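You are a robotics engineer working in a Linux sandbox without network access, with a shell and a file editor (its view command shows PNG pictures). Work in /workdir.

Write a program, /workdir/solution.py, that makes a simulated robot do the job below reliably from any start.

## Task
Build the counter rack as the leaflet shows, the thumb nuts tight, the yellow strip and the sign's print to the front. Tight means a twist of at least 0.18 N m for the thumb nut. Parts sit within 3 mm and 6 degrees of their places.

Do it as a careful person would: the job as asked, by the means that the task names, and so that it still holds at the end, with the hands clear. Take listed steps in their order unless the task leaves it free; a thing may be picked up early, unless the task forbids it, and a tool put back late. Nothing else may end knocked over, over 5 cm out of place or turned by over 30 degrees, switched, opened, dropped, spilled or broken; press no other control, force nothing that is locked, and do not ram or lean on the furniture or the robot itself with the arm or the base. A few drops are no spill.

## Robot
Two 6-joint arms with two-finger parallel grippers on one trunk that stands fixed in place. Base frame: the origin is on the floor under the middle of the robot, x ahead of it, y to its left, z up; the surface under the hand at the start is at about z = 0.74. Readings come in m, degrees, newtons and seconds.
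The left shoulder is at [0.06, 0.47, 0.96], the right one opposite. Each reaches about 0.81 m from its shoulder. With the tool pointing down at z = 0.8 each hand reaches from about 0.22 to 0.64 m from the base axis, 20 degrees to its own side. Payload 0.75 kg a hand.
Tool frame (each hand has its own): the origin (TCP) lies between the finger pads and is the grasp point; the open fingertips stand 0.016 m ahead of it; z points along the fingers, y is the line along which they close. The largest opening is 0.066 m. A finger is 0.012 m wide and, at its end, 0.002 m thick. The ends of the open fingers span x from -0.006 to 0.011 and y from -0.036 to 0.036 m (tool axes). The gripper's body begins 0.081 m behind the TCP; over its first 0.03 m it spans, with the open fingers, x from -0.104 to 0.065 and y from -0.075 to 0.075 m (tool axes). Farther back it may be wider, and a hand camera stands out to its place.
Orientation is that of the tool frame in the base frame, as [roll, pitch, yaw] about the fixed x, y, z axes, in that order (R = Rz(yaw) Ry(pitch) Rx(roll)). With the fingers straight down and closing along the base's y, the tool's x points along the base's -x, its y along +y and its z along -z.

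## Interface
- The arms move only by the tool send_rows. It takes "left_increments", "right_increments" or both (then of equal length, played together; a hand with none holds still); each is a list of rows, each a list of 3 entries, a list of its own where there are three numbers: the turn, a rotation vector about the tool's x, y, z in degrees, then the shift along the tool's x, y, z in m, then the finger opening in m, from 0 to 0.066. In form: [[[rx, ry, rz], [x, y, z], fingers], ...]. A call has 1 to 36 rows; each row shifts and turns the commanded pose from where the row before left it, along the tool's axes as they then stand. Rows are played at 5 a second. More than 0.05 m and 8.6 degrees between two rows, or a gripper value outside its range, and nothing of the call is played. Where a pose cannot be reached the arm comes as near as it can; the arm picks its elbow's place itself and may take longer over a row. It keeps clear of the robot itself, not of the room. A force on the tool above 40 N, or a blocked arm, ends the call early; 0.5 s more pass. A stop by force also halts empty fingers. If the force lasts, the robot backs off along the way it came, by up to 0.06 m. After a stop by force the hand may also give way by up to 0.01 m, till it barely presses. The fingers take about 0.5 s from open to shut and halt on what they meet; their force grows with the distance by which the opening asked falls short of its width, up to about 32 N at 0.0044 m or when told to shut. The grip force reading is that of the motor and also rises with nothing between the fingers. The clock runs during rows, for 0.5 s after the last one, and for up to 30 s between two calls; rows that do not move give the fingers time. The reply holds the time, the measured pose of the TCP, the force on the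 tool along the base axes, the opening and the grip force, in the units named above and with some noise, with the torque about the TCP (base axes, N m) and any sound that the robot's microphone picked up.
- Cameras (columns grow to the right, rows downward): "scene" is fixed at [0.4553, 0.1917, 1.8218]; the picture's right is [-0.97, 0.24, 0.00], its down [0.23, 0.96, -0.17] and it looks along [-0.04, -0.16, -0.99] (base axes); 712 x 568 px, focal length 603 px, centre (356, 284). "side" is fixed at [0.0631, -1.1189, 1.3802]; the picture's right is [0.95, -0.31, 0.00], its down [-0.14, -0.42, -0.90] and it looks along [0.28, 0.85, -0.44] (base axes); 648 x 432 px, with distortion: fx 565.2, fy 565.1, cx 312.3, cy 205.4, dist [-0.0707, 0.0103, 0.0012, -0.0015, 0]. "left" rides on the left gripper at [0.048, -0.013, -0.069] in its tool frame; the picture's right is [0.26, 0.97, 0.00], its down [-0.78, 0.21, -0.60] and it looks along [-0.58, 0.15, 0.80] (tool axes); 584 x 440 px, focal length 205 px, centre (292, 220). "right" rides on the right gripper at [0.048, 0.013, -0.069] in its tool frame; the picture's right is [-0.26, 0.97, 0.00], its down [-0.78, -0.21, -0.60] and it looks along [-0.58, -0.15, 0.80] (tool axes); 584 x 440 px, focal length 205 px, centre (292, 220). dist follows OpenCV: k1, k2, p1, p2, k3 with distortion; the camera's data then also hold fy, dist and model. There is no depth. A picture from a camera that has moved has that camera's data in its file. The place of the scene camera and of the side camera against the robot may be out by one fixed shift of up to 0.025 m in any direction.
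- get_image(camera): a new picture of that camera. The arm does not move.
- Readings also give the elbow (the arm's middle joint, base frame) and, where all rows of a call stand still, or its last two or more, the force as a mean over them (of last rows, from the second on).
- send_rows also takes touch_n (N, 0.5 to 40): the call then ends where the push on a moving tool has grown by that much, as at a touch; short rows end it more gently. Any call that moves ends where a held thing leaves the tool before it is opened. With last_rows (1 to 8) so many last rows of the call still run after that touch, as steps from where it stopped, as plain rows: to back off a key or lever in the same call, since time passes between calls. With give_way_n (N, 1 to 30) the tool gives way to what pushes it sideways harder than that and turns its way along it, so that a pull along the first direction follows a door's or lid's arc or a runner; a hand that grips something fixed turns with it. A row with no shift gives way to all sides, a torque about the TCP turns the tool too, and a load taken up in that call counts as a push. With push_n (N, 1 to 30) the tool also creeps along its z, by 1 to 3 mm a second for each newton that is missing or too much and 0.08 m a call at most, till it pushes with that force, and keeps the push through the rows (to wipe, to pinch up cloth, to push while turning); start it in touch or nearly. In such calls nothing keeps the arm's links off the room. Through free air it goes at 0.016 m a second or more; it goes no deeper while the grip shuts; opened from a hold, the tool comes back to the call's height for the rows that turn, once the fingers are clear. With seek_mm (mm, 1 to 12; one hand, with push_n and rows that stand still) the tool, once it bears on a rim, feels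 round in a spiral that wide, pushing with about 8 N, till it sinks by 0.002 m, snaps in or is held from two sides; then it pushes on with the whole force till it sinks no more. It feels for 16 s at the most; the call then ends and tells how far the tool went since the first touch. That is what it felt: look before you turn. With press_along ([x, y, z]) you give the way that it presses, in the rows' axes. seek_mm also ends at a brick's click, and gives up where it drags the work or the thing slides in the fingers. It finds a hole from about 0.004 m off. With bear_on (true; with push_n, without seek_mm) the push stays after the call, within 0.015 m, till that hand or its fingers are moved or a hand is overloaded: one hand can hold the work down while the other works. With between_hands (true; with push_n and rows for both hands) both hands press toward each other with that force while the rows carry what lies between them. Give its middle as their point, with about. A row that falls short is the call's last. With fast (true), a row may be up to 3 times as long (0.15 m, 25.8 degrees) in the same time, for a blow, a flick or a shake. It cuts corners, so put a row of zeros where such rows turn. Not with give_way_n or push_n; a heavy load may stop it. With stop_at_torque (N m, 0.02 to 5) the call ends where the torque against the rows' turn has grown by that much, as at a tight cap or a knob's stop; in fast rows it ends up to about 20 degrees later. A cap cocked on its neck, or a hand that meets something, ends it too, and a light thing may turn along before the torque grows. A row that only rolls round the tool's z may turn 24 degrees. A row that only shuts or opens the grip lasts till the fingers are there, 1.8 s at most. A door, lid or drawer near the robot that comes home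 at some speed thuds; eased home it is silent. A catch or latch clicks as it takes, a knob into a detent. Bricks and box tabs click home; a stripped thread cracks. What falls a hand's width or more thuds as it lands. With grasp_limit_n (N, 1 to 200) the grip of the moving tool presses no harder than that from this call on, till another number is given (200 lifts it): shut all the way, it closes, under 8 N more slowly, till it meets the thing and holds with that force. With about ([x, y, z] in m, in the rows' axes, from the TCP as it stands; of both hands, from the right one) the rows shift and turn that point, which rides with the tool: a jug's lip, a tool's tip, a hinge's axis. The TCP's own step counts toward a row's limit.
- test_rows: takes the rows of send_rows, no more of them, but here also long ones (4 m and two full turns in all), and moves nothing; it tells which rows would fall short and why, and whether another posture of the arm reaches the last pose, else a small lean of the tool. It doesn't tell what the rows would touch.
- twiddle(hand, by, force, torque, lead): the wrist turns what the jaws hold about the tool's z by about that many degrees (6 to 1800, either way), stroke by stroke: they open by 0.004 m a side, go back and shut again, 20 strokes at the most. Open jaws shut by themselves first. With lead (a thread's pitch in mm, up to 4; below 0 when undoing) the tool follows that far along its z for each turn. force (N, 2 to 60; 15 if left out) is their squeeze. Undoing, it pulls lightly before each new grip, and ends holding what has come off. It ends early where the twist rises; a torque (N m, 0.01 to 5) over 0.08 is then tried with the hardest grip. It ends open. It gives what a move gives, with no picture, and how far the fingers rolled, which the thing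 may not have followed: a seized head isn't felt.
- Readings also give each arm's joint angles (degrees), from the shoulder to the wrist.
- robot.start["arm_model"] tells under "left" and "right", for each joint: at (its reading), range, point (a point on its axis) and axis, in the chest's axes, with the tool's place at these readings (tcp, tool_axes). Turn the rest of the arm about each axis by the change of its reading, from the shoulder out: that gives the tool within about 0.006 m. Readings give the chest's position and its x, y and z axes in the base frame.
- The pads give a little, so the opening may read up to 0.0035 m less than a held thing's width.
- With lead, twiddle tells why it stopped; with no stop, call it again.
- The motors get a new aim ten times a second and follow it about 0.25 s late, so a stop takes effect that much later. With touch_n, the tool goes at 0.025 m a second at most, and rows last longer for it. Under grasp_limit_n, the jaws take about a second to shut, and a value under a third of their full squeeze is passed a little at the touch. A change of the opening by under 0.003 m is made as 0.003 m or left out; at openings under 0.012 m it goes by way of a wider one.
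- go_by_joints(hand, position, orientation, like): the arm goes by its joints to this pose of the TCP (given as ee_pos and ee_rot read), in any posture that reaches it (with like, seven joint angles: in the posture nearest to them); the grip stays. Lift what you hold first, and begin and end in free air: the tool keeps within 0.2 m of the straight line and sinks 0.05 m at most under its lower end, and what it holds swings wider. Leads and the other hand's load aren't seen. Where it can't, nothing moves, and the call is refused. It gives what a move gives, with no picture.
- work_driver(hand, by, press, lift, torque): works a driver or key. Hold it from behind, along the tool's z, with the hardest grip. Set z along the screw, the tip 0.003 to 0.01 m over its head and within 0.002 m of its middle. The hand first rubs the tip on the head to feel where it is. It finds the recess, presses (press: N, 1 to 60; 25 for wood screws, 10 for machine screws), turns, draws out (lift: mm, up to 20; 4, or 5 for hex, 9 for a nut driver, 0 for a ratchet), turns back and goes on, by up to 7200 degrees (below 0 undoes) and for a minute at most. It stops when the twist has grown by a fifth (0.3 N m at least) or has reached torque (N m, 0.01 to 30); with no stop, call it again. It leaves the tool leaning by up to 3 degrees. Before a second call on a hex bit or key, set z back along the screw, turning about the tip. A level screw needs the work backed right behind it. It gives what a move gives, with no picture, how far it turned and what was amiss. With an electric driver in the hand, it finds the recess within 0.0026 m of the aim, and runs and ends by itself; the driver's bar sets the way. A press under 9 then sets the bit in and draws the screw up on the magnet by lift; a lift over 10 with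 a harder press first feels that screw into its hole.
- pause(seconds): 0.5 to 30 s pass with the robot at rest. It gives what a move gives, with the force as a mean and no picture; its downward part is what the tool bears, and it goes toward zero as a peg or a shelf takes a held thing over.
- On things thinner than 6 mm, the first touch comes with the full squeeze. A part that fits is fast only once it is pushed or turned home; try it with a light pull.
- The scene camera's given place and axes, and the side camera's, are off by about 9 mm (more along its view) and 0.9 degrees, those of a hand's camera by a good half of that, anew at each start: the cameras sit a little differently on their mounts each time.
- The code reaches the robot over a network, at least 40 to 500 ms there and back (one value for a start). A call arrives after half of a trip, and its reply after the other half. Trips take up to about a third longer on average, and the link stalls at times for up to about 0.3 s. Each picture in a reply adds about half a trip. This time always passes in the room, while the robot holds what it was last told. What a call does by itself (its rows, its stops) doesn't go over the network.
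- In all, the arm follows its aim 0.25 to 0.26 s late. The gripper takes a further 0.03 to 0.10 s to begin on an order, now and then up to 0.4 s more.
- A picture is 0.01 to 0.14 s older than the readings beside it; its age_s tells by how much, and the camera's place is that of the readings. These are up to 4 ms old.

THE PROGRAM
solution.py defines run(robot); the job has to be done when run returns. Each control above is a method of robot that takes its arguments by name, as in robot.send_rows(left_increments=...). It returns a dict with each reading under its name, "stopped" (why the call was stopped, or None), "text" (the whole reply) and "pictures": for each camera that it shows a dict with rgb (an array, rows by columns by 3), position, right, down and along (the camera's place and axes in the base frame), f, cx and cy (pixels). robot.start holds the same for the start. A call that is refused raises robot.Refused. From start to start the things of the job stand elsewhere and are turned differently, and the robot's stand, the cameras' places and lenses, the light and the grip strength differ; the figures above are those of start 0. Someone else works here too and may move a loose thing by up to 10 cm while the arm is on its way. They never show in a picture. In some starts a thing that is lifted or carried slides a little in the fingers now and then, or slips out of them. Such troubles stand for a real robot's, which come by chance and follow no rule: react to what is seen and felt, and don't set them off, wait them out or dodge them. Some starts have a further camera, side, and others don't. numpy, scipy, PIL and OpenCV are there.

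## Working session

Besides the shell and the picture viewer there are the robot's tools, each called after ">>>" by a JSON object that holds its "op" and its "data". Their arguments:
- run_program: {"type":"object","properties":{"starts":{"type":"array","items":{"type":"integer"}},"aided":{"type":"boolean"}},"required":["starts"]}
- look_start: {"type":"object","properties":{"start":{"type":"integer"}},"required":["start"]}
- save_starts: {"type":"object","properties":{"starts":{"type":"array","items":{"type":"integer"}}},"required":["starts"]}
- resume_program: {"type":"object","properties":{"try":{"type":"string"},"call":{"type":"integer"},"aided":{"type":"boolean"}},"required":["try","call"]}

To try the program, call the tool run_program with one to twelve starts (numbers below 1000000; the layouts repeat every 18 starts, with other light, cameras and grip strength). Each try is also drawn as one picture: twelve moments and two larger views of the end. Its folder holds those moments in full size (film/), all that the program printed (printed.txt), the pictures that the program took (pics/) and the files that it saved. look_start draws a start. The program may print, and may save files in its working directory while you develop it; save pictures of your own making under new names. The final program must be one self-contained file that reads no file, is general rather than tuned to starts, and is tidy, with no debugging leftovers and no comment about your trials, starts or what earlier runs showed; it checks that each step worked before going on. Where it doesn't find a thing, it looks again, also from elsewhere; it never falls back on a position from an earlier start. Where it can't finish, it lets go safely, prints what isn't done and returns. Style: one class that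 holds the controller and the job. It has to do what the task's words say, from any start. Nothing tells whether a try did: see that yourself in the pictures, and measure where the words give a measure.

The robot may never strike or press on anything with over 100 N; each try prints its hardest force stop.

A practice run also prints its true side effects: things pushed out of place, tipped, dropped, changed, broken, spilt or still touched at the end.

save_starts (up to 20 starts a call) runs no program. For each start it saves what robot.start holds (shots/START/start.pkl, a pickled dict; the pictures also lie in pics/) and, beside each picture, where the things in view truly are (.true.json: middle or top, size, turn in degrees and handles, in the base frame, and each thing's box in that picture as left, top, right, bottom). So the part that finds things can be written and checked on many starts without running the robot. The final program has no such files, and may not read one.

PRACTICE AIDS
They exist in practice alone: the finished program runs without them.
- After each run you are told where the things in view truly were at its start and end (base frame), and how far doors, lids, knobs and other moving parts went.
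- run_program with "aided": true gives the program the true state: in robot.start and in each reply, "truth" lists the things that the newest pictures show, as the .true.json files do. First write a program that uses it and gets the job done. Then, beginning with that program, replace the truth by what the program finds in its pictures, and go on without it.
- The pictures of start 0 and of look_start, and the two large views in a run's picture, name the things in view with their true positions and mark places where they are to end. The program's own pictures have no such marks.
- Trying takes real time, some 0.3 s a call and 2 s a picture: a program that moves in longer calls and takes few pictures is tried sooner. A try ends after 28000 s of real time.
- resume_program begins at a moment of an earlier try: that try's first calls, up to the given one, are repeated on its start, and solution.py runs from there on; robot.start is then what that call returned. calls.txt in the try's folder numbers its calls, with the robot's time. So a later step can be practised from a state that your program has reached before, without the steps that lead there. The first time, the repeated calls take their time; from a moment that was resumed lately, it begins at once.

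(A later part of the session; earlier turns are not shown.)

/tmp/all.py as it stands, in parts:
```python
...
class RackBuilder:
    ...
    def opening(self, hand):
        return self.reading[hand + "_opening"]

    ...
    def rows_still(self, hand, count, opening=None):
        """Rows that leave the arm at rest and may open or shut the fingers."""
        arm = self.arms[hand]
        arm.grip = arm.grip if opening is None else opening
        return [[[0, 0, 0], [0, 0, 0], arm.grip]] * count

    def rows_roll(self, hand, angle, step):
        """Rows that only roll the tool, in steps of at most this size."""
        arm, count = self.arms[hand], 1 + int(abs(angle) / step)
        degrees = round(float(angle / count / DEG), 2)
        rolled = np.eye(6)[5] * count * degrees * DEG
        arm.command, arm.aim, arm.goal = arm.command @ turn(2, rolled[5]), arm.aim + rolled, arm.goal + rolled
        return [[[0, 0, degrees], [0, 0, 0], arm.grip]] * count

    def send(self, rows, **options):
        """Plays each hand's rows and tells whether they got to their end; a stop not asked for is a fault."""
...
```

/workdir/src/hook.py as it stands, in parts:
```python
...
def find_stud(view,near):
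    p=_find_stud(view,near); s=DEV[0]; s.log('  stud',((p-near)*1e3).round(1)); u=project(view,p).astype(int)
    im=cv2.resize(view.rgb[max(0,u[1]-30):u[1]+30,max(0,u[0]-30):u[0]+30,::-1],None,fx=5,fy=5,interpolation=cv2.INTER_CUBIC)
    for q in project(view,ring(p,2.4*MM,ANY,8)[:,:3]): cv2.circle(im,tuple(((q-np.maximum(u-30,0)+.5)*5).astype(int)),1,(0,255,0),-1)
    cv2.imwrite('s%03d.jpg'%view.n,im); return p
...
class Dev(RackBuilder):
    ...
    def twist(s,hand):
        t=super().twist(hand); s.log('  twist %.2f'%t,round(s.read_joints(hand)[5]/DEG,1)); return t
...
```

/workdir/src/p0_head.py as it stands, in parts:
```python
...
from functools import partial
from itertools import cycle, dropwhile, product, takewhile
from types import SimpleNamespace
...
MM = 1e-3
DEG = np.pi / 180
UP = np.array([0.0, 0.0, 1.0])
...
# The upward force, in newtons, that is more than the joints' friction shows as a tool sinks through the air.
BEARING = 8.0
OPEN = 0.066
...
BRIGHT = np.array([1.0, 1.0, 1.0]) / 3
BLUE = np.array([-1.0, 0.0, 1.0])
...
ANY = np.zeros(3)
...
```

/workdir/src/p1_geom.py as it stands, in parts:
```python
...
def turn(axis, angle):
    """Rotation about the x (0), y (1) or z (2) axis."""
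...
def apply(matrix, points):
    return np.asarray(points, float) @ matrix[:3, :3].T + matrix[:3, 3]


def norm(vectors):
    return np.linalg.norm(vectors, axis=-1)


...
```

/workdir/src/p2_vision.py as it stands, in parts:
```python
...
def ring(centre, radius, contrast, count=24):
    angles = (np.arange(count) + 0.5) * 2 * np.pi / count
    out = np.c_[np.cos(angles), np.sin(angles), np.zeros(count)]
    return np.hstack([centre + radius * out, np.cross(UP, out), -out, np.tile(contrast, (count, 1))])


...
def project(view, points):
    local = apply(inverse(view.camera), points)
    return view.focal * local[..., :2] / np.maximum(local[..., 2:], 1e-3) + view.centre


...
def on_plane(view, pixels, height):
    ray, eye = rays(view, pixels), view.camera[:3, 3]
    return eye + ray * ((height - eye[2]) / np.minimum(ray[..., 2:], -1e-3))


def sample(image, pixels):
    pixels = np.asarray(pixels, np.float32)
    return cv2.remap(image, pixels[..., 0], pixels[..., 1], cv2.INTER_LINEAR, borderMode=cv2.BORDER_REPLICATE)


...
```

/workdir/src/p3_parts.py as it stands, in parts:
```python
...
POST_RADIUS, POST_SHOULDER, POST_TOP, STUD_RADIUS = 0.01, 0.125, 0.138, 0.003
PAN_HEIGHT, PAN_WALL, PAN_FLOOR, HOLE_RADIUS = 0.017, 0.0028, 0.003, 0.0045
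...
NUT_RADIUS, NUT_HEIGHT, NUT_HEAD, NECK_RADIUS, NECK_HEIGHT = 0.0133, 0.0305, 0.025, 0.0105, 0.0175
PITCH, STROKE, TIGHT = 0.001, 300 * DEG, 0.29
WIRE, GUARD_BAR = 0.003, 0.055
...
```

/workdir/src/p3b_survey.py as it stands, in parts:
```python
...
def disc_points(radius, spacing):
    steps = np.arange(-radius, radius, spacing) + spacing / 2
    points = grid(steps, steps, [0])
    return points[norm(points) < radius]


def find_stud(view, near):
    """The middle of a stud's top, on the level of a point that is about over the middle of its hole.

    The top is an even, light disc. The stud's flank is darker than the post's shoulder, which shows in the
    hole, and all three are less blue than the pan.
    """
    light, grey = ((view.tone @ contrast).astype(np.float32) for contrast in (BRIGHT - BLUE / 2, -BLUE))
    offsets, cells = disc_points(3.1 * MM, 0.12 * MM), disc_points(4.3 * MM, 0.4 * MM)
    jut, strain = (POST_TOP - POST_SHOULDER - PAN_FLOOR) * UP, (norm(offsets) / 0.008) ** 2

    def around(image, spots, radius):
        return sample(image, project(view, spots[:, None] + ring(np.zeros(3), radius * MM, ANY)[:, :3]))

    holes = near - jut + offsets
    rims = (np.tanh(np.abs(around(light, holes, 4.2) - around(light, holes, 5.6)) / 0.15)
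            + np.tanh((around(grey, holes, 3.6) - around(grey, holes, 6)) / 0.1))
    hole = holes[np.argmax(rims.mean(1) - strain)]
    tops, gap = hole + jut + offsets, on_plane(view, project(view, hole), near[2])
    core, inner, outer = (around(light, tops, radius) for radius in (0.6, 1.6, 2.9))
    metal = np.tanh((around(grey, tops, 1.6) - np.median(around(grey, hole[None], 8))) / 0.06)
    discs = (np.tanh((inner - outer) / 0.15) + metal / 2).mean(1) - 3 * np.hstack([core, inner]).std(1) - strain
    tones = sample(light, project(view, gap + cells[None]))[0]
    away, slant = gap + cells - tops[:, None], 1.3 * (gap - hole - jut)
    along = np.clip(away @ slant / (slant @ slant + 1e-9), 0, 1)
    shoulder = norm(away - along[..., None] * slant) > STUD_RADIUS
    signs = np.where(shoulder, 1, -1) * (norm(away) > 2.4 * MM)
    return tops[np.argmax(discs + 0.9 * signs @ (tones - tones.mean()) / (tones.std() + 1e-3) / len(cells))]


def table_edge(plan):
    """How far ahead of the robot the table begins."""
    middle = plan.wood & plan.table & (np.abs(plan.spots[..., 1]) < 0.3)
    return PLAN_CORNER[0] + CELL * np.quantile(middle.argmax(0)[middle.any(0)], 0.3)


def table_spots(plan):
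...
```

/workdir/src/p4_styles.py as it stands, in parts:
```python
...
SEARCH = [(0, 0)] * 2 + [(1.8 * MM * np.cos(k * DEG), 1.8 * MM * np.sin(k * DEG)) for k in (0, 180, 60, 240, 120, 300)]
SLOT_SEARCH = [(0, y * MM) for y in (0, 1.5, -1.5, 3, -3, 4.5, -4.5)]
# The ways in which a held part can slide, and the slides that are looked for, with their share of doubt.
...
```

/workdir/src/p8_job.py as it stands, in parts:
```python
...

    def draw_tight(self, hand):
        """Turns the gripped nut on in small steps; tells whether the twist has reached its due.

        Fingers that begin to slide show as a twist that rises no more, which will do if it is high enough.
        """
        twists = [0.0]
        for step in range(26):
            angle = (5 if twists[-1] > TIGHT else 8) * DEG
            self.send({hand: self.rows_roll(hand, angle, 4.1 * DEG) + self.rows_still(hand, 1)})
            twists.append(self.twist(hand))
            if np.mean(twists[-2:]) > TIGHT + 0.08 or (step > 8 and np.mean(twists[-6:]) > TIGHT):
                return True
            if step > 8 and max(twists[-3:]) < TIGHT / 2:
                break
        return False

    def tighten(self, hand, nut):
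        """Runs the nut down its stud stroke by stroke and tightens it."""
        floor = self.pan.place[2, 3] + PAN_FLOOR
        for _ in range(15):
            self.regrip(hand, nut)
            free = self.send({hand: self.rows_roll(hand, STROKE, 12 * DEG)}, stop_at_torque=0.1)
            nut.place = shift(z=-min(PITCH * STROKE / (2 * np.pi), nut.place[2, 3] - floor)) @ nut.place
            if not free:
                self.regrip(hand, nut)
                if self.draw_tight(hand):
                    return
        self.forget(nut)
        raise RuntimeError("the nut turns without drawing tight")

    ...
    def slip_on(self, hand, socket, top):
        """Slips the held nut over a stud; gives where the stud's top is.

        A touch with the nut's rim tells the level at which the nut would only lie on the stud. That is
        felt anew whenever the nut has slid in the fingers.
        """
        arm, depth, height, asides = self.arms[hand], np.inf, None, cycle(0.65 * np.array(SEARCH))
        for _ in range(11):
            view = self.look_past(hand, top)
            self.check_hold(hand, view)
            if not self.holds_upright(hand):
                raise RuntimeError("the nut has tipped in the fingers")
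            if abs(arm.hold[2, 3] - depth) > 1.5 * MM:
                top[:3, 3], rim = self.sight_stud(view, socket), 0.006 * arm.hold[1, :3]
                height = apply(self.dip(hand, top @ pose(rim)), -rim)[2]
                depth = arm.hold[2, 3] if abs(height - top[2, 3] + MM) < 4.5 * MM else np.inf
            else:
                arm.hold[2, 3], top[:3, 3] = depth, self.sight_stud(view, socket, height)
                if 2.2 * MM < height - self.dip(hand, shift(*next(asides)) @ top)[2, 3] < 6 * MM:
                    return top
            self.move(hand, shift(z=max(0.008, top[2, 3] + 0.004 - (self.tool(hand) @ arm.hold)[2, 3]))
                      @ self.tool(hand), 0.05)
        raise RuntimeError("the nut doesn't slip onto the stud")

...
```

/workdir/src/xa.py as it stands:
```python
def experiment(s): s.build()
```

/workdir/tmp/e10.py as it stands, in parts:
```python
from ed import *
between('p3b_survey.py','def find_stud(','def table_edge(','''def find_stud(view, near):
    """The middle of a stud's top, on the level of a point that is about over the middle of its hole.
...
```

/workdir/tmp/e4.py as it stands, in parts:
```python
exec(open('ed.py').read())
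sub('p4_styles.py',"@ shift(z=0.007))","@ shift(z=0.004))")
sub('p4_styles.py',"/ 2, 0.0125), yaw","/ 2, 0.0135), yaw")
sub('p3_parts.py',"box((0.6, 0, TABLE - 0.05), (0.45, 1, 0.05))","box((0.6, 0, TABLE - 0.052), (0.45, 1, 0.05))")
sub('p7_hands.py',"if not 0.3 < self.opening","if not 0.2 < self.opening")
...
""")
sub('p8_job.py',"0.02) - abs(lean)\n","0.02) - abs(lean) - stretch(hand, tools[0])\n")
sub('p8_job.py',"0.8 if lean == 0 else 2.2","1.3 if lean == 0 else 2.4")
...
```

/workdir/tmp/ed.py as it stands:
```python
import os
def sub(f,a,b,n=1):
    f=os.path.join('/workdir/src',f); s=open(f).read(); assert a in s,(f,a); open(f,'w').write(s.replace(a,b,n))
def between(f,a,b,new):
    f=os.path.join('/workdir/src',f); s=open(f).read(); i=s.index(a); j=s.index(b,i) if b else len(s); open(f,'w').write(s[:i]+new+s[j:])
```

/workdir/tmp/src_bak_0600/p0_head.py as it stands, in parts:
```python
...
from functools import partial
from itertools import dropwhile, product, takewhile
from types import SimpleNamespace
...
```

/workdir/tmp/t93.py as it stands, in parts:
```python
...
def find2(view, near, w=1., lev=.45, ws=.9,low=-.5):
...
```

```bash
cd /workdir/tmp; cat > e95.py <<'E'
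exec(open('ed.py').read())
between('p3b_survey.py','def find_stud(view, near):','def table_edge(plan):','''def find_stud(view, near):
    """The middle of a stud's top, on the level of a point that is about over the middle of its hole.

    The top is an even disc. The stud's flank is mostly darker than the post's shoulder, which shows in the
    hole. All three are less blue than the pan, which shows how far the stud stands out over the hole's rim.
    """
    light, grey = ((view.tone @ contrast).astype(np.float32) for contrast in (BRIGHT - BLUE / 2, -BLUE))
    offsets, cells = disc_points(3.1 * MM, 0.12 * MM), disc_points(9 * MM, 0.45 * MM)
    jut, strain = (POST_TOP - POST_SHOULDER - PAN_FLOOR) * UP, (norm(offsets) / 0.008) ** 2

    def around(image, spots, radius):
        return sample(image, project(view, spots[:, None] + ring(np.zeros(3), radius * MM, ANY)[:, :3]))

    holes = near - jut + offsets
    rims = (np.tanh(np.abs(around(light, holes, 4.2) - around(light, holes, 5.6)) / 0.15)
            + np.tanh((around(grey, holes, 3.6) - around(grey, holes, 6)) / 0.1))
    hole = holes[np.argmax(rims.mean(1) - strain)]
    tops, gap = hole + jut + offsets, on_plane(view, project(view, hole), near[2])
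    grey -= np.median(around(grey, hole[None], 8))
    core, inner, outer = (around(light, tops, radius) for radius in (0.6, 1.6, 2.9))
    discs = np.tanh((inner - outer) / 0.15) + np.tanh(around(grey, tops, 1.6) / 0.06) / 2
    discs = discs.mean(1) - 3 * np.hstack([core, inner]).std(1) - strain

    in_hole = norm(cells) < 4.3 * MM
    tones, metal = (sample(image, project(view, gap + cells[None]))[0] for image in (light, grey))
    tones = in_hole * (tones - tones[in_hole].mean()) / (tones[in_hole].std() + 1e-3)
    metal = ~in_hole * (metal < 0.35) * np.clip(3 * metal / max(np.quantile(metal[in_hole], 0.7), 0.02) - 1.35, -0.5, 1)
    away, slant = gap + cells - tops[:, None], 1.3 * (gap - hole - jut)
    along = np.clip(away @ slant / (slant @ slant + 1e-9), 0, 1)
    stud = norm(away - along[..., None] * slant) < STUD_RADIUS
    signs = np.where(stud, -1, 1) * (norm(away) > 2.4 * MM)
    return tops[np.argmax(discs + (0.9 * signs @ tones + 4 * stud @ metal) / in_hole.sum())]


''')
between('p8_job.py','    def draw_tight(self, hand):','    def tighten(self, hand, nut):','''    def draw_tight(self, hand):
        """Turns the gripped nut on in small steps; tells whether the twist has reached its due.

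        The readings scatter, so the fewer of them are taken together, the higher they have to be.
        Fingers that slide round the nut may creep off it, which shows in their opening.
        """
        due, width, twists = TIGHT + ROLL_FRICTION, self.opening(hand), [0.0]
        for step in range(26):
            angle = (5 if twists[-1] > due else 8) * DEG
            self.send({hand: self.rows_roll(hand, angle, 4.1 * DEG) + self.rows_still(hand, 1)})
            twists.append(self.twist(hand))
            if any(np.mean(twists[-count:]) > due + 0.2 / count for count in range(2, len(twists))):
                return True
            if self.opening(hand) < width - 0.6 * MM or (step > 8 and max(twists[-3:]) < 0.145):
                break
        return False

''')
sub('p3_parts.py','PITCH, STROKE, TIGHT = 0.001, 300 * DEG, 0.29','PITCH, STROKE, TIGHT = 0.001, 300 * DEG, 0.18')
sub('p0_head.py','BEARING = 8.0','BEARING, ROLL_FRICTION = 8.0, 0.075')
sub('p8_job.py','cycle(0.65 * np.array(SEARCH))','iter(STUD_SEARCH)')
sub('p4_styles.py','SLOT_SEARCH = ','STUD_SEARCH = [apply(turn(2, 137.5 * k * DEG), (0.75 * MM * np.sqrt(k), 0, 0)) for k in (0, *range(10))]\nSLOT_SEARCH = ')
sub('p0_head.py','import cycle, dropwhile','import dropwhile')
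E
python3 e95.py; cd ..; sed -n 1,47p src/p0_head.py; grep -n "cycle\|TIGHT" src/p*.py src/hook.py; sed -n 15,26p src/p4_styles.py; cat src/mk.sh src/p9_tail.py
```

```text
"""Builds the counter rack: guard, posts, top pan, thumb nuts and sign, in the leaflet's order.

Poses are 4x4 matrices, lengths metres and angles radians. A part's own frame has x along its
length, y towards its rear and z up, with the origin in the middle of its underside.
"""
from functools import partial
from itertools import dropwhile, product, takewhile
from types import SimpleNamespace

import cv2
import numpy as np
from numpy.linalg import inv as inverse
from scipy.optimize import least_squares
from scipy.spatial.transform import Rotation

MM = 1e-3
DEG = np.pi / 180
UP = np.array([0.0, 0.0, 1.0])
TABLE = 0.74

# The arms.
HANDS = ("left", "right")
OTHER = {"left": "right", "right": "left"}
SIDE = {"left": 1, "right": -1}
SHOULDER = {hand: np.array([0.06, 0.47 * SIDE[hand], 0.96]) for hand in HANDS}
UPPER_ARM = np.array([0.05955, 0.0, 0.3])
FOREARM = 0.3
HAND_LENGTH = 0.1997
REACH = 0.592
JOINT_LOW = np.array([-170, -100, 13, -168, 10, -168]) * DEG
JOINT_HIGH = np.array([170, 68, 165, 168, 120, 168]) * DEG
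STIFFNESS = np.array([43.0, 106.0, 140.0, 10.0, 37.0, 10.0])
# The upward force, in newtons, that is more than the joints' friction shows as a tool sinks through the air.
BEARING, ROLL_FRICTION = 8.0, 0.075
OPEN = 0.066
LENS = np.array([0.048, 0.0, -0.069])
PINCH = np.array([0.003, 0.0, 0.008])

# Colour contrasts, as weights on the logarithms of red, green and blue.
BRIGHT = np.array([1.0, 1.0, 1.0]) / 3
BLUE = np.array([-1.0, 0.0, 1.0])
RED = np.array([1.0, -1.0, 0.0])
YELLOW = np.array([0.0, 1.0, -1.0])
ANY = np.zeros(3)
# By how many pixels all edges of an outline may seem to lie inside or outside it.
EDGE_BIAS = 0.3

src/p3_parts.py:106:PITCH, STROKE, TIGHT = 0.001, 300 * DEG, 0.18
src/p8_job.py:251:        due, width, twists = TIGHT + ROLL_FRICTION, self.opening(hand), [0.0]
SOCKET_GRIP, SOCKET_OPENING, LEDGE = 0.029, 0.044, SLOT_Y - SLOT_HALF[1]
NUT_GRIP = gripping((PINCH[0], 0, NUT_HEAD))
# Shallow grips, across it or from end to end, for a nut that lies close to something.
CRAMPED_NUT_GRIPS = (
    [(1.5, nut_grip(side * lean) @ shift(z=-0.004)) for side in (1, -1) for lean in range(45, 140, 15)]
    + [(2, gripping((0, 0, NUT_HEIGHT / 2), roll=side * np.pi / 2) @ shift(z=-0.006)) for side in (1, -1)])
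# Where a part is tried, one spot after another, if it doesn't go into its seat.
SEARCH = [(0, 0)] * 2 + [(1.8 * MM * np.cos(k * DEG), 1.8 * MM * np.sin(k * DEG)) for k in (0, 180, 60, 240, 120, 300)]
STUD_SEARCH = [apply(turn(2, 137.5 * k * DEG), (0.75 * MM * np.sqrt(k), 0, 0)) for k in (0, *range(10))]
SLOT_SEARCH = [(0, y * MM) for y in (0, 1.5, -1.5, 3, -3, 4.5, -4.5)]
# The ways in which a held part can slide, and the slides that are looked for, with their share of doubt.
ALONG_PADS = np.array([1, 0, 1, 0, 1, 0])
#!/bin/bash
# mk.sh experiment.py : builds a development solution.py
cd /workdir/src; cat p[0-8]*_*.py hook.py $1 > ../solution.py; python3 -m py_compile ../solution.py && echo built


def run(robot):
    RackBuilder(robot).build()
```

```bash
cd /workdir/tmp; python3 - <<'E'
exec(open('ed.py').read())
sub('p0_head.py','BEARING, ROLL_FRICTION = 8.0, 0.075',"BEARING = 8.0\n# The most, in newton metres, that the wrist's friction adds to a twist.\nROLL_FRICTION = 0.075")
E
../src/mk.sh xa.py; cd fk; (python3 dry.py 0 | tail -2) & (python3 dry.py 8 | tail -2); wait; cd ..; python3 - <<'E'
exec(open("t93.py").read().rsplit("if __name__",1)[0])
print(max(norm(find_stud(o['view'],o['near'])-find2(o['view'],o['near'],4,.45,.9,-.5)) for o in O[::15]))
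E
cd /workdir; cat src/p[0-9]*_*.py > solution.py; python3 -m py_compile solution.py; awk 'length>120' solution.py | wc -l; wc -l solution.py; mkdir -p finals; cp solution.py finals/f038.py
```

```text
built
The rack is built.
calls 559 t 1257 cpu 34
The rack is built.
calls 591 t 1320 cpu 42
0.0
0
2287 solution.py
```

>>> {"op": "run_program", "data": {"starts": [200,201,202,203,204,205,206,207,208,209,210,211], "aided": false}}

```text
start 200: the program ran to its end; ended at 1572 s after 670 calls; force stops 0; side effects: none; picture: runs/038_start200/film.png
truly, at the start (base frame, m): rack base middle [0.468, 0.025, 0.759], turned 90.0 degrees; top pan middle [0.458, 0.314, 0.751], turned -104.0 degrees; rack post middle [0.583, -0.175, 0.819], turned -90.0 degrees; rack post middle [0.582, -0.231, 0.819], turned -90.0 degrees; rack post middle [0.582, -0.287, 0.819], turned -90.0 degrees; rack post middle [0.581, -0.343, 0.819], turned -90.0 degrees; wire guard middle [0.619, 0.36, 0.779], turned -94.0 degrees; price sign middle [0.672, 0.357, 0.787], turned -94.0 degrees; thumb nut middle [0.516, -0.172, 0.765], turned 161.0 degrees; thumb nut middle [0.497, -0.231, 0.765], turned 90.0 degrees; thumb nut middle [0.504, -0.28, 0.765], turned -108.0 degrees; thumb nut middle [0.503, -0.358, 0.765], turned -37.0 degrees; post board middle [0.537, -0.259, 0.752], turned -90.0 degrees
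truly, at the end (base frame, m): rack base middle [0.409, 0.009, 0.759], turned -90.0 degrees; top pan middle [0.411, 0.008, 0.892], turned -90.0 degrees; rack post middle [0.457, 0.104, 0.825], turned -18.0 degrees; rack post middle [0.362, 0.103, 0.825], turned -23.0 degrees; rack post middle [0.458, -0.086, 0.825], turned -34.0 degrees; rack post middle [0.361, -0.086, 0.825], turned -31.0 degrees; wire guard middle [0.341, 0.009, 0.785], turned -90.0 degrees; price sign middle [0.481, 0.008, 0.921], turned -90.0 degrees; thumb nut middle [0.458, -0.086, 0.899], turned 0.0 degrees; thumb nut middle [0.457, 0.104, 0.899], turned 97.0 degrees; thumb nut middle [0.362, 0.103, 0.899], turned 108.0 degrees; thumb nut middle [0.361, -0.086, 0.899], turned 32.0 degrees
The rack is built.

start 201: the program ran to its end; ended at 1698 s after 747 calls; force stops 0; side effects: none; picture: runs/038_start201/film.png
truly, at the start (base frame, m): rack base middle [0.488, 0.03, 0.759], turned -90.0 degrees; top pan middle [0.4, 0.32, 0.751], turned 94.0 degrees; rack post middle [0.526, -0.17, 0.819], turned -92.0 degrees; rack post middle [0.524, -0.226, 0.819], turned -92.0 degrees; rack post middle [0.522, -0.282, 0.819], turned -92.0 degrees; rack post middle [0.52, -0.338, 0.819], turned -92.0 degrees; wire guard middle [0.567, 0.357, 0.779], turned -97.0 degrees; price sign middle [0.619, 0.35, 0.787], turned -97.0 degrees; thumb nut middle [0.423, -0.15, 0.765], turned 180.0 degrees; thumb nut middle [0.439, -0.223, 0.765], turned 88.0 degrees; thumb nut middle [0.437, -0.279, 0.765], turned 88.0 degrees; thumb nut middle [0.435, -0.335, 0.765], turned 88.0 degrees
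truly, at the end (base frame, m): rack base middle [0.402, 0.019, 0.759], turned -94.0 degrees; top pan middle [0.403, 0.018, 0.892], turned -93.0 degrees; rack post middle [0.456, 0.111, 0.825], turned -5.0 degrees; rack post middle [0.361, 0.117, 0.825], turned -34.0 degrees; rack post middle [0.444, -0.078, 0.825], turned -154.0 degrees; rack post middle [0.348, -0.073, 0.825], turned -83.0 degrees; wire guard middle [0.334, 0.024, 0.785], turned -94.0 degrees; price sign middle [0.473, 0.014, 0.921], turned -93.0 degrees; thumb nut middle [0.361, 0.117, 0.899], turned -19.0 degrees; thumb nut middle [0.456, 0.111, 0.899], turned -177.0 degrees; thumb nut middle [0.348, -0.073, 0.899], turned 122.0 degrees; thumb nut middle [0.444, -0.078, 0.899], turned 51.0 degrees
the sign: the sign doesn't go into its place
The rack is built.

start 202: the program ran to its end; ended at 1849 s after 655 calls; force stops 0; side effects: none; picture: runs/038_start202/film.png
truly, at the start (base frame, m): rack base middle [0.355, 0.11, 0.759], turned -88.0 degrees; top pan middle [0.331, 0.383, 0.751], turned -93.0 degrees; rack post middle [0.433, -0.121, 0.819], turned -90.0 degrees; rack post middle [0.433, -0.177, 0.819], turned -90.0 degrees; rack post middle [0.433, -0.233, 0.819], turned -90.0 degrees; rack post middle [0.433, -0.289, 0.819], turned -90.0 degrees; wire guard middle [0.488, 0.434, 0.779], turned -100.0 degrees; price sign middle [0.54, 0.425, 0.787], turned -100.0 degrees; thumb nut middle [0.357, -0.111, 0.765], turned 81.0 degrees; thumb nut middle [0.365, -0.184, 0.765], turned 111.0 degrees; thumb nut middle [0.348, -0.233, 0.765], turned 90.0 degrees; thumb nut middle [0.348, -0.289, 0.765], turned 90.0 degrees; post board middle [0.388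, -0.205, 0.752], turned -90.0 degrees; counter rack leaflet middle [0.698, 0.08, 0.873], turned -90.0 degrees
truly, at the end (base frame, m): rack base middle [0.324, 0.077, 0.759], turned -89.0 degrees; top pan middle [0.324, 0.077, 0.892], turned -89.0 degrees; rack post middle [0.371, 0.172, 0.825], turned 40.0 degrees; rack post middle [0.275, 0.171, 0.825], turned 41.0 degrees; rack post middle [0.373, -0.017, 0.825], turned -100.0 degrees; rack post middle [0.277, -0.018, 0.825], turned -68.0 degrees; wire guard middle [0.256, 0.076, 0.785], turned -89.0 degrees; price sign middle [0.394, 0.078, 0.921], turned -89.0 degrees; thumb nut middle [0.371, 0.172, 0.899], turned -163.0 degrees; thumb nut middle [0.275, 0.171, 0.899], turned -56.0 degrees; thumb nut middle [0.277, -0.017, 0.899], turned 129.0 degrees; thumb nut middle [0.373, -0.017, 0.899], turned -56.0 degrees; sign board middle [0.519, 0.429, 0.757], turned -101.0 degrees
sorting the nuts: the nut isn't where it was
The rack is built.

start 203: the program ran to its end; ended at 1696 s after 723 calls; force stops 0; side effects: none; picture: runs/038_start203/film.png
truly, at the start (base frame, m): rack base middle [0.419, 0.039, 0.759], turned -113.0 degrees; top pan middle [0.402, 0.333, 0.751], turned -85.0 degrees; rack post middle [0.533, -0.171, 0.819], turned -90.0 degrees; rack post middle [0.533, -0.227, 0.819], turned -90.0 degrees; rack post middle [0.533, -0.283, 0.819], turned -90.0 degrees; rack post middle [0.533, -0.339, 0.819], turned -90.0 degrees; wire guard middle [0.553, 0.311, 0.779], turned -93.0 degrees; price sign middle [0.606, 0.308, 0.787], turned -93.0 degrees; thumb nut middle [0.463, -0.157, 0.765], turned -139.0 degrees; thumb nut middle [0.456, -0.222, 0.765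], turned 175.0 degrees; thumb nut middle [0.448, -0.283, 0.765], turned 90.0 degrees; thumb nut middle [0.46, -0.366, 0.765], turned 54.0 degrees; post board middle [0.488, -0.255, 0.752], turned -90.0 degrees; sign board middle [0.578, 0.31, 0.757], turned -93.0 degrees
truly, at the end (base frame, m): rack base middle [0.398, 0.018, 0.759], turned -94.0 degrees; top pan middle [0.397, 0.018, 0.892], turned -94.0 degrees; rack post middle [0.453, 0.11, 0.825], turned -8.0 degrees; rack post middle [0.358, 0.116, 0.825], turned -27.0 degrees; rack post middle [0.439, -0.079, 0.825], turned 168.0 degrees; rack post middle [0.342, -0.072, 0.825], turned -55.0 degrees; wire guard middle [0.328, 0.024, 0.785], turned -94.0 degrees; price sign middle [0.468, 0.012, 0.921], turned -94.0 degrees; thumb nut middle [0.439, -0.079, 0.899], turned 89.0 degrees; thumb nut middle [0.453, 0.11, 0.899], turned 103.0 degrees; thumb nut middle [0.358, 0.116, 0.899], turned -81.0 degrees; thumb nut middle [0.342, -0.072, 0.899], turned 101.0 degrees
The rack is built.

start 204: the program ran to its end; ended at 1636 s after 633 calls; force stops 0; side effects: none; picture: runs/038_start204/film.png
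truly, at the start (base frame, m): rack base middle [0.404, 0.093, 0.759], turned -91.0 degrees; top pan middle [0.359, 0.409, 0.751], turned -79.0 degrees; rack post middle [0.472, -0.121, 0.819], turned -87.0 degrees; rack post middle [0.476, -0.177, 0.819], turned -87.0 degrees; rack post middle [0.479, -0.233, 0.819], turned -87.0 degrees; rack post middle [0.482, -0.289, 0.819], turned -87.0 degrees; wire guard middle [0.522, 0.412, 0.779], turned -87.0 degrees; price sign middle [0.575, 0.414, 0.787], turned -87.0 degrees; thumb nut middle [0.388, -0.126, 0.765], turned 93.0 degrees; thumb nut middle [0.391, -0.182, 0.765], turned 93.0 degrees; thumb nut middle [0.394, -0.238, 0.765], turned 93.0 degrees; thumb nut middle [0.417, -0.31, 0.765], turned -112.0 degrees; post board middle [0.432, -0.208, 0.752], turned -87.0 degrees; sign board middle [0.547, 0.413, 0.757], turned -87.0 degrees
truly, at the end (base frame, m): rack base middle [0.323, 0.069, 0.759], turned -89.0 degrees; top pan middle [0.324, 0.068, 0.892], turned -88.0 degrees; rack post middle [0.368, 0.164, 0.825], turned -5.0 degrees; rack post middle [0.273, 0.163, 0.825], turned 15.0 degrees; rack post middle [0.373, -0.025, 0.825], turned -64.0 degrees; rack post middle [0.277, -0.027, 0.825], turned -75.0 degrees; wire guard middle [0.255, 0.067, 0.785], turned -89.0 degrees; price sign middle [0.392, 0.07, 0.921], turned -88.0 degrees; thumb nut middle [0.373, -0.025, 0.899], turned -53.0 degrees; thumb nut middle [0.368, 0.164, 0.899], turned -144.0 degrees; thumb nut middle [0.273, 0.163, 0.899], turned 59.0 degrees; thumb nut middle [0.277, -0.027, 0.899], turned -55.0 degrees
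the base: the base isn't where it was
The rack is built.

start 205: the program ran to its end; ended at 1691 s after 725 calls; force stops 0; side effects: none; picture: runs/038_start205/film.png
truly, at the start (base frame, m): rack base middle [0.488, 0.08, 0.759], turned -90.0 degrees; top pan middle [0.391, 0.353, 0.751], turned -89.0 degrees; rack post middle [0.52, -0.119, 0.819], turned -87.0 degrees; rack post middle [0.523, -0.175, 0.819], turned -87.0 degrees; rack post middle [0.526, -0.23, 0.819], turned -87.0 degrees; rack post middle [0.528, -0.286, 0.819], turned -87.0 degrees; wire guard middle [0.587, 0.402, 0.779], turned -75.0 degrees; price sign middle [0.638, 0.416, 0.787], turned -75.0 degrees; thumb nut middle [0.435, -0.123, 0.765], turned 93.0 degrees; thumb nut middle [0.438, -0.179, 0.765], turned 93.0 degrees; thumb nut middle [0.457, -0.237, 0.765], turned 117.0 degrees; thumb nut middle [0.444, -0.291, 0.765], turned 93.0 degrees; post board middle [0.479, -0.205, 0.752], turned -87.0 degrees; sign board middle [0.611, 0.409, 0.757], turned -75.0 degrees
truly, at the end (base frame, m): rack base middle [0.367, 0.054, 0.759], turned -91.0 degrees; top pan middle [0.367, 0.053, 0.892], turned -91.0 degrees; rack post middle [0.417, 0.149, 0.825], turned -19.0 degrees; rack post middle [0.322, 0.15, 0.825], turned 3.0 degrees; rack post middle [0.412, -0.042, 0.825], turned -113.0 degrees; rack post middle [0.316, -0.039, 0.825], turned -30.0 degrees; wire guard middle [0.299, 0.055, 0.785], turned -91.0 degrees; price sign middle [0.437, 0.051, 0.921], turned -91.0 degrees; thumb nut middle [0.412, -0.042, 0.899], turned -45.0 degrees; thumb nut middle [0.417, 0.149, 0.899], turned -5.0 degrees; thumb nut middle [0.322, 0.15, 0.899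], turned -67.0 degrees; thumb nut middle [0.316, -0.039, 0.899], turned 161.0 degrees
The rack is built.

start 206: the program ran to its end; ended at 2244 s after 828 calls; force stops 0; side effects: none; picture: runs/038_start206/film.png
truly, at the start (base frame, m): rack base middle [0.479, 0.029, 0.759], turned 100.0 degrees; top pan middle [0.459, 0.332, 0.751], turned 77.0 degrees; rack post middle [0.583, -0.171, 0.819], turned -90.0 degrees; rack post middle [0.583, -0.227, 0.819], turned -90.0 degrees; rack post middle [0.583, -0.283, 0.819], turned -90.0 degrees; rack post middle [0.583, -0.339, 0.819], turned -90.0 degrees; wire guard middle [0.608, 0.31, 0.779], turned -90.0 degrees; price sign middle [0.661, 0.31, 0.787], turned -90.0 degrees; thumb nut middle [0.498, -0.171, 0.765], turned 90.0 degrees; thumb nut middle [0.498, -0.227, 0.765], turned 90.0 degrees; thumb nut middle [0.498, -0.283, 0.765], turned 90.0 degrees; thumb nut middle [0.498, -0.339, 0.765], turned 90.0 degrees; post board middle [0.538, -0.255, 0.752], turned -90.0 degrees; sign board middle [0.633, 0.31, 0.757], turned -90.0 degrees
truly, at the end (base frame, m): rack base middle [0.408, 0.008, 0.759], turned -91.0 degrees; top pan middle [0.409, 0.006, 0.892], turned -91.0 degrees; rack post middle [0.457, 0.102, 0.825], turned -24.0 degrees; rack post middle [0.362, 0.103, 0.825], turned -24.0 degrees; rack post middle [0.454, -0.088, 0.825], turned -100.0 degrees; rack post middle [0.358, -0.087, 0.825], turned -30.0 degrees; wire guard middle [0.338, 0.009, 0.785], turned -91.0 degrees; price sign middle [0.48, 0.006, 0.921], turned -91.0 degrees; thumb nut middle [0.358, -0.087, 0.899], turned -179.0 degrees; thumb nut middle [0.457, 0.102, 0.899], turned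 -27.0 degrees; thumb nut middle [0.454, -0.087, 0.899], turned 114.0 degrees; thumb nut middle [0.362, 0.103, 0.899], turned -71.0 degrees
sorting the nuts: a nut isn't where it was
the top pan: stopped in row 4 (left hand): the held thing left the tool; the commanded pose is now the measured one
The rack is built.

start 207: the program ran to its end; ended at 1742 s after 734 calls; force stops 0; side effects: none; picture: runs/038_start207/film.png
truly, at the start (base frame, m): rack base middle [0.438, 0.13, 0.759], turned -90.0 degrees; top pan middle [0.366, 0.434, 0.751], turned -90.0 degrees; rack post middle [0.48, -0.074, 0.819], turned -94.0 degrees; rack post middle [0.476, -0.13, 0.819], turned -94.0 degrees; rack post middle [0.472, -0.186, 0.819], turned -94.0 degrees; rack post middle [0.469, -0.242, 0.819], turned -94.0 degrees; wire guard middle [0.522, 0.451, 0.779], turned -77.0 degrees; price sign middle [0.574, 0.463, 0.787], turned -77.0 degrees; thumb nut middle [0.395, -0.068, 0.765], turned 86.0 degrees; thumb nut middle [0.391, -0.124, 0.765], turned 86.0 degrees; thumb nut middle [0.388, -0.18, 0.765], turned 86.0 degrees; thumb nut middle [0.372, -0.262, 0.765], turned 53.0 degrees; post board middle [0.429, -0.155, 0.752], turned -94.0 degrees; sign board middle [0.547, 0.457, 0.757], turned -77.0 degrees
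truly, at the end (base frame, m): rack base middle [0.303, 0.107, 0.759], turned -88.0 degrees; top pan middle [0.303, 0.107, 0.892], turned -89.0 degrees; rack post middle [0.348, 0.202, 0.825], turned 115.0 degrees; rack post middle [0.253, 0.2, 0.825], turned 10.0 degrees; rack post middle [0.353, 0.014, 0.825], turned -123.0 degrees; rack post middle [0.257, 0.011, 0.825], turned -104.0 degrees; wire guard middle [0.235, 0.104, 0.785], turned -88.0 degrees; price sign middle [0.374, 0.108, 0.921], turned -89.0 degrees; thumb nut middle [0.257, 0.011, 0.899], turned -5.0 degrees; thumb nut middle [0.348, 0.202, 0.899], turned -17.0 degrees; thumb nut middle [0.253, 0.2, 0.899], turned -95.0 degrees; thumb nut middle [0.353, 0.014, 0.899], turned 48.0 degrees
nut 4: the nut doesn't slip onto the stud
The rack is built.

start 208: the program ran to its end; ended at 1876 s after 779 calls; force stops 0; side effects: none; picture: runs/038_start208/film.png
truly, at the start (base frame, m): rack base middle [0.538, 0.08, 0.759], turned -90.0 degrees; top pan middle [0.454, 0.426, 0.751], turned -85.0 degrees; rack post middle [0.583, -0.121, 0.819], turned -90.0 degrees; rack post middle [0.583, -0.177, 0.819], turned -90.0 degrees; rack post middle [0.583, -0.233, 0.819], turned -90.0 degrees; rack post middle [0.583, -0.289, 0.819], turned -90.0 degrees; wire guard middle [0.605, 0.385, 0.779], turned -91.0 degrees; price sign middle [0.658, 0.384, 0.787], turned -91.0 degrees; thumb nut middle [0.509, -0.125, 0.765], turned -80.0 degrees; thumb nut middle [0.498, -0.177, 0.765], turned 90.0 degrees; thumb nut middle [0.498, -0.233, 0.765], turned 90.0 degrees; thumb nut middle [0.498, -0.289, 0.765], turned 90.0 degrees; post board middle [0.538, -0.205, 0.752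], turned -90.0 degrees
truly, at the end (base frame, m): rack base middle [0.399, 0.048, 0.759], turned -91.0 degrees; top pan middle [0.4, 0.046, 0.892], turned -90.0 degrees; rack post middle [0.448, 0.143, 0.825], turned -32.0 degrees; rack post middle [0.353, 0.144, 0.825], turned -51.0 degrees; rack post middle [0.447, -0.049, 0.825], turned -97.0 degrees; rack post middle [0.35, -0.047, 0.825], turned -63.0 degrees; wire guard middle [0.332, 0.048, 0.785], turned -91.0 degrees; price sign middle [0.471, 0.047, 0.921], turned -90.0 degrees; thumb nut middle [0.35, -0.047, 0.899], turned 92.0 degrees; thumb nut middle [0.448, 0.143, 0.899], turned 36.0 degrees; thumb nut middle [0.353, 0.144, 0.899], turned -23.0 degrees; thumb nut middle [0.447, -0.049, 0.899], turned 82.0 degrees
The rack is built.

start 209: the program ran to its end; ended at 1710 s after 705 calls; force stops 0; side effects: none; picture: runs/038_start209/film.png
truly, at the start (base frame, m): rack base middle [0.427, 0.042, 0.759], turned -81.0 degrees; top pan middle [0.43, 0.382, 0.751], turned -90.0 degrees; rack post middle [0.533, -0.171, 0.819], turned -90.0 degrees; rack post middle [0.533, -0.227, 0.819], turned -90.0 degrees; rack post middle [0.533, -0.283, 0.819], turned -90.0 degrees; rack post middle [0.533, -0.339, 0.819], turned -90.0 degrees; wire guard middle [0.569, 0.36, 0.779], turned -86.0 degrees; price sign middle [0.622, 0.364, 0.787], turned -86.0 degrees; thumb nut middle [0.465, -0.094, 0.755], turned -103.0 degrees; thumb nut middle [0.456, -0.203, 0.765], turned -153.0 degrees; thumb nut middle [0.446, -0.271, 0.765], turned -99.0 degrees; thumb nut middle [0.45, -0.352, 0.765], turned 78.0 degrees; post board middle [0.488, -0.255, 0.752], turned -90.0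 degrees; sign board middle [0.594, 0.361, 0.757], turned -86.0 degrees
truly, at the end (base frame, m): rack base middle [0.401, 0.016, 0.759], turned -89.0 degrees; top pan middle [0.401, 0.015, 0.892], turned -90.0 degrees; rack post middle [0.448, 0.112, 0.825], turned -2.0 degrees; rack post middle [0.352, 0.111, 0.825], turned -20.0 degrees; rack post middle [0.45, -0.079, 0.825], turned -80.0 degrees; rack post middle [0.354, -0.079, 0.825], turned -85.0 degrees; wire guard middle [0.333, 0.016, 0.785], turned -90.0 degrees; price sign middle [0.472, 0.015, 0.921], turned -90.0 degrees; thumb nut middle [0.448, 0.112, 0.899], turned 27.0 degrees; thumb nut middle [0.352, 0.111, 0.899], turned -57.0 degrees; thumb nut middle [0.354, -0.079, 0.899], turned -68.0 degrees; thumb nut middle [0.45, -0.079, 0.899], turned -28.0 degrees
the guard: stopped in row 6 (left hand): the held thing left the tool; the commanded pose is now the measured one
the guard: the guard isn't where it was
the top pan: stopped in row 8 (left hand): the held thing left the tool; the commanded pose is now the measured one
The rack is built.

start 210: the program ran to its end; ended at 1526 s after 641 calls; force stops 0; side effects: none; picture: runs/038_start210/film.png
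truly, at the start (base frame, m): rack base middle [0.488, 0.03, 0.759], turned -90.0 degrees; top pan middle [0.423, 0.391, 0.751], turned -86.0 degrees; rack post middle [0.533, -0.171, 0.819], turned -90.0 degrees; rack post middle [0.533, -0.227, 0.819], turned -90.0 degrees; rack post middle [0.533, -0.283, 0.819], turned -90.0 degrees; rack post middle [0.533, -0.339, 0.819], turned -90.0 degrees; wire guard middle [0.558, 0.31, 0.779], turned -90.0 degrees; price sign middle [0.611, 0.31, 0.787], turned -90.0 degrees; thumb nut middle [0.406, -0.144, 0.765], turned -22.0 degrees; thumb nut middle [0.447, -0.202, 0.765], turned -75.0 degrees; thumb nut middle [0.463, -0.274, 0.765], turned -175.0 degrees; thumb nut middle [0.456, -0.362, 0.765], turned 25.0 degrees; post board middle [0.488, -0.255, 0.752], turned -90.0 degrees; sign board middle [0.583, 0.31, 0.757], turned -90.0 degrees
truly, at the end (base frame, m): rack base middle [0.391, 0.012, 0.759], turned -90.0 degrees; top pan middle [0.39, 0.011, 0.892], turned -91.0 degrees; rack post middle [0.439, 0.107, 0.825], turned 1.0 degrees; rack post middle [0.344, 0.106, 0.825], turned -31.0 degrees; rack post middle [0.439, -0.084, 0.825], turned -138.0 degrees; rack post middle [0.343, -0.083, 0.825], turned -78.0 degrees; wire guard middle [0.324, 0.011, 0.785], turned -90.0 degrees; price sign middle [0.461, 0.01, 0.921], turned -90.0 degrees; thumb nut middle [0.343, -0.083, 0.899], turned 18.0 degrees; thumb nut middle [0.439, 0.107, 0.899], turned 102.0 degrees; thumb nut middle [0.344, 0.106, 0.899], turned 165.0 degrees; thumb nut middle [0.439, -0.084, 0.899], turned 28.0 degrees
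The rack is built.

start 211: the program ran to its end; ended at 1709 s after 721 calls; force stops 0; side effects: none; picture: runs/038_start211/film.png
truly, at the start (base frame, m): rack base middle [0.538, 0.08, 0.759], turned -90.0 degrees; top pan middle [0.472, 0.362, 0.751], turned -90.0 degrees; rack post middle [0.583, -0.121, 0.819], turned -90.0 degrees; rack post middle [0.583, -0.177, 0.819], turned -90.0 degrees; rack post middle [0.583, -0.233, 0.819], turned -90.0 degrees; rack post middle [0.583, -0.289, 0.819], turned -90.0 degrees; wire guard middle [0.612, 0.375, 0.779], turned -91.0 degrees; price sign middle [0.665, 0.374, 0.787], turned -91.0 degrees; thumb nut middle [0.502, -0.101, 0.765], turned -42.0 degrees; thumb nut middle [0.487, -0.154, 0.765], turned 44.0 degrees; thumb nut middle [0.498, -0.233, 0.765], turned 90.0 degrees; thumb nut middle [0.498, -0.316, 0.765], turned 144.0 degrees
truly, at the end (base frame, m): rack base middle [0.4, 0.045, 0.759], turned -90.0 degrees; top pan middle [0.399, 0.045, 0.892], turned -90.0 degrees; rack post middle [0.448, 0.14, 0.825], turned -34.0 degrees; rack post middle [0.353, 0.141, 0.825], turned -29.0 degrees; rack post middle [0.447, -0.05, 0.825], turned -112.0 degrees; rack post middle [0.352, -0.049, 0.825], turned 16.0 degrees; wire guard middle [0.333, 0.046, 0.785], turned -90.0 degrees; price sign middle [0.47, 0.045, 0.921], turned -90.0 degrees; thumb nut middle [0.352, -0.049, 0.899], turned 47.0 degrees; thumb nut middle [0.447, -0.05, 0.899], turned -132.0 degrees; thumb nut middle [0.448, 0.14, 0.899], turned 10.0 degrees; thumb nut middle [0.353, 0.141, 0.899], turned -4.0 degrees
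sorting the nuts: a nut isn't where it was
The rack is built.
```

```bash
cd /workdir; ls runs/038_start204; head -c 1500 runs/038_start204/calls.txt; echo; grep -n "SLOT_Y\b.*=\|SIGN_.*=\|PEGS.*=\|SOCKETS =" src/p3_parts.py; for r in runs/03[567]_start*; do grep "miss sign" $r/log.txt | tail -1 | sed "s/^/${r:5:11} /" | cut -c1-150; done
```

```text
calls.txt
film
film.png
pics
printed.txt
solution.py
1 0.9 s go_by_joints
2 5.0 s send_rows
3 6.0 s go_by_joints
4 10.5 s send_rows
5 10.7 s get_image
6 25.9 s send_rows
7 26.1 s get_image
8 30.6 s send_rows
9 30.8 s get_image
10 35.2 s send_rows
11 35.4 s get_image
12 43.7 s send_rows
13 43.9 s get_image
14 49.6 s send_rows
15 55.3 s send_rows
16 55.5 s get_image
17 60.2 s send_rows
18 60.4 s get_image
19 64.7 s send_rows
20 64.9 s get_image
21 73.4 s send_rows
22 73.6 s get_image
23 80.8 s send_rows
24 81.0 s get_image
25 81.9 s get_image
26 94.9 s send_rows
27 95.1 s get_image
28 98.6 s send_rows
29 98.8 s get_image
30 106.7 s send_rows
31 106.9 s get_image
32 110.6 s send_rows
33 110.8 s get_image
34 118.7 s send_rows
35 118.9 s get_image
36 122.4 s send_rows
37 122.6 s get_image
38 130.3 s send_rows
39 130.5 s get_image
40 134.2 s send_rows
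41 134.4 s get_image
42 144.7 s send_rows
43 144.9 s get_image
44 147.1 s send_rows
45 149.8 s send_rows
46 151.6 s send_rows
47 152.9 s send_rows
48 154.6 s send_rows
49 154.8 s get_image
50 161.7 s send_rows
51 161.9 s get_image
52 163.9 s send_rows
53 166.0 s send_rows
54 167.3 s send_rows
55 169.1 s send_rows
56 171.2 s send_rows
57 173.1 s send_rows
58 173.3 s get_image
59 176.8 s send_rows
60 177.1 s get_image
61 185.6 s send_rows
62 185.8 s get_image
63 196.2 s send_rows
64 196.4 s get_image
65 198.3 s send_rows
66 200.4 s send_rows
67 201.7 s send_rows
68 203.8 s send_rows
69 208.0 s send_rows
70 211.2 s send_rows
71 211.4 s get_image
72 225.6 s send_rows
73 225.8 s get_image
74
95:SOCKETS = [(x, y) for x in (-0.095, 0.095) for y in (0.048, -0.048)]
97:PEGS = [(-0.06, -0.068), (0.06, -0.068)]
99:BOARD, POST_BOARD_HALF, SIGN_BOARD_HALF = 0.01, (0.115, 0.085), (0.1, 0.05)
104:SLOT_Y, SLOT_TOP, SLOT_HALF, GROOVE_HALF, STRIP_HALF = 0.0708, 0.022, (0.064, 0.005), (0.0615, 0.0028), (0.1, 0.0062)
108:SIGN_HALF, SIGN_HEIGHT, SIGN_THICKNESS = 0.06, 0.075, 0.003
123:SIGN_SOLIDS = [box((0, 0, SIGN_HEIGHT / 2), (SIGN_HALF, SIGN_THICKNESS / 2, SIGN_HEIGHT / 2))]
035_start20 [702] miss sign [ 0.5  1.8  1.1 -2.5 -0.  -0.2] TRUE (array([  0.,  71., 181.]), 'tilt', 0, 'yaw', 0, [0.884, 0.959])
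035_start36 [704] miss sign [ 0.1  1.5  0.9 -3.5 -0.2 -0.1] TRUE (array([  1.1,  70.2, 181. ]), 'tilt', 0, 'yaw', 0, [0.884, 0.959])
035_start46 [816] miss sign [ 0.1  1.5  0.4 -2.7 -0.1 -0.2] TRUE (array([  1.,  70., 181.]), 'tilt', 0, 'yaw', 0, [0.884, 0.959])
035_start57 [651] miss sign [-1.   1.2  0.3 -1.7 -0.2 -0.2] TRUE (array([ -1.9,  70. , 181. ]), 'tilt', 0, 'yaw', 0, [0.884, 0.959])
035_start59 [748] miss sign [ 0.5  0.6 -0.1 -1.1  0.1 -0. ] TRUE (array([  1.2,  68.3, 181. ]), 'tilt', 4, 'yaw', 0, [0.884, 0.959])
035_start62 [660] miss sign [ 0.7  0.8 -0.7 -4.2  0.2 -0.1] TRUE (array([ -0.2,  71. , 181. ]), 'tilt', 0, 'yaw', 1, [0.884, 0.959])
035_start63 [614] miss sign [-0.7  1.   0.5 -1.9 -0.5 -0.5] TRUE (array([ -0.8,  70. , 181. ]), 'tilt', 0, 'yaw', 0, [0.884, 0.959])
035_start67 [670] miss sign [ 0.2  1.3  1.1 -2.6 -0.4 -0.2] TRUE (array([  0.2,  71. , 181. ]), 'tilt', 0, 'yaw', 0, [0.884, 0.959])
035_start69 [641] miss sign [ 0.8  1.1  0.8 -2.2 -0.1 -0.3] TRUE (array([  1.,  70., 181.]), 'tilt', 0, 'yaw', 0, [0.884, 0.959])
036_start29 [780] miss sign [ 1.9  1.8  0.3 -2.2  0.9  1.2] TRUE (array([  0.2,  70. , 181. ]), 'tilt', 0, 'yaw', 0, [0.884, 0.959])
036_start44 [696] miss sign [-0.2  1.5  1.  -2.4 -0.1  0.1] TRUE (array([  0.,  71., 181.]), 'tilt', 0, 'yaw', 0, [0.884, 0.959])
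036_start47 [705] miss sign [ 0.9  1.8  1.  -2.7 -0.2 -0.2] TRUE (array([ -1.,  71., 181.]), 'tilt', 0, 'yaw', 1, [0.884, 0.959])
036_start55 [871] miss sign [-0.6  0.6  0.4 -4.  -1.  -0.2] TRUE (array([  0.5,  71.1, 181. ]), 'tilt', 0, 'yaw', 0, [0.884, 0.959])
036_start56 [672] miss sign [ 0.3  1.4  0.5 -5.   0.2 -0.2] TRUE (array([  1.,  71., 181.]), 'tilt', 0, 'yaw', 0, [0.884, 0.959])
036_start58 [645] miss sign [ 0.8  1.1 -0.7 -0.7  0.1 -0. ] TRUE (array([  1.5,  71. , 181. ]), 'tilt', 0, 'yaw', 0, [0.884, 0.959])
036_start60 [678] miss sign [ 0.1  1.7 -0.1 -3.5 -0.8 -0.5] TRUE (array([  0. ,  71.2, 181. ]), 'tilt', 0, 'yaw', 0, [0.884, 0.959])
036_start61 [623] miss sign [ 0.   1.1 -0.3 -2.7 -0.1 -0.2] TRUE (array([ -2.,  71., 181.]), 'tilt', 0, 'yaw', 1, [0.884, 0.959])
036_start71 [783] miss sign [-0.9  1.8  1.  -5.6 -0.4 -0.4] TRUE (array([  0.,  72., 182.]), 'tilt', 3, 'yaw', 0, [0.884, 0.959])
037_start29 [764] miss sign [-0.2  0.9 -0.9 -4.3  0.1 -0.3] TRUE (array([  1.2,  71. , 181. ]), 'tilt', 0, 'yaw', -1, [0.884, 0.959])
037_start50 [867] miss sign [-0.3  1.6  0.4 -2.2 -0.8 -0.6] TRUE (array([  0.2,  71. , 181. ]), 'tilt', 0, 'yaw', 0, [0.884, 0.959])
037_start66 [658] miss sign [-0.4  1.8  0.3 -2.7 -0.2 -0.1] TRUE (array([  0.,  71., 181.]), 'tilt', 0, 'yaw', 0, [0.884, 0.959])
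037_start72 [717] miss sign [ 1.   1.5  0.6 -4.9 -0.2 -0.2] TRUE (array([  1. ,  72.2, 181. ]), 'tilt', 3, 'yaw', 0, [0.884, 0.959])
037_start73 [730] miss sign [ 0.5  1.8  1.2 -1.9 -0.2 -0.2] TRUE (array([  0.,  70., 181.]), 'tilt', 0, 'yaw', 1, [0.884, 0.959])
037_start74 [664] miss sign [-0.5  1.6  0.5 -2.8 -0.2 -0. ] TRUE (array([ -1.,  71., 181.]), 'tilt', 0, 'yaw', 1, [0.884, 0.959])
037_start75 [616] miss sign [-0.7  1.8  0.4 -3.1 -0.2 -0.2] TRUE (array([  0.,  71., 181.]), 'tilt', 0, 'yaw', 0, [0.884, 0.959])
037_start76 [624] miss sign [ 1.2  1.3 -0.4 -0.9 -0.2  0. ] TRUE (array([  0.2,  70. , 181. ]), 'tilt', 0, 'yaw', 0, [0.884, 0.959])
037_start77 [646] miss sign [0.8 1.1 0.6 0.2 0.  0.1] TRUE (array([  0.3,  67.2, 181. ]), 'tilt', 5, 'yaw', 0, [0.884, 0.959])
037_start78 [857] miss sign [-0.3  0.5  0.9  0.2 -1.1 -0.3] TRUE (array([ -0.8,  71. , 181. ]), 'tilt', 0, 'yaw', 0, [0.884, 0.959])
037_start79 [690] miss sign [-0.5  0.9  0.6  4.4 -1.1 -0.8] TRUE (array([ -0.2,  68. , 181. ]), 'tilt', 5, 'yaw', 0, [0.884, 0.959])
```

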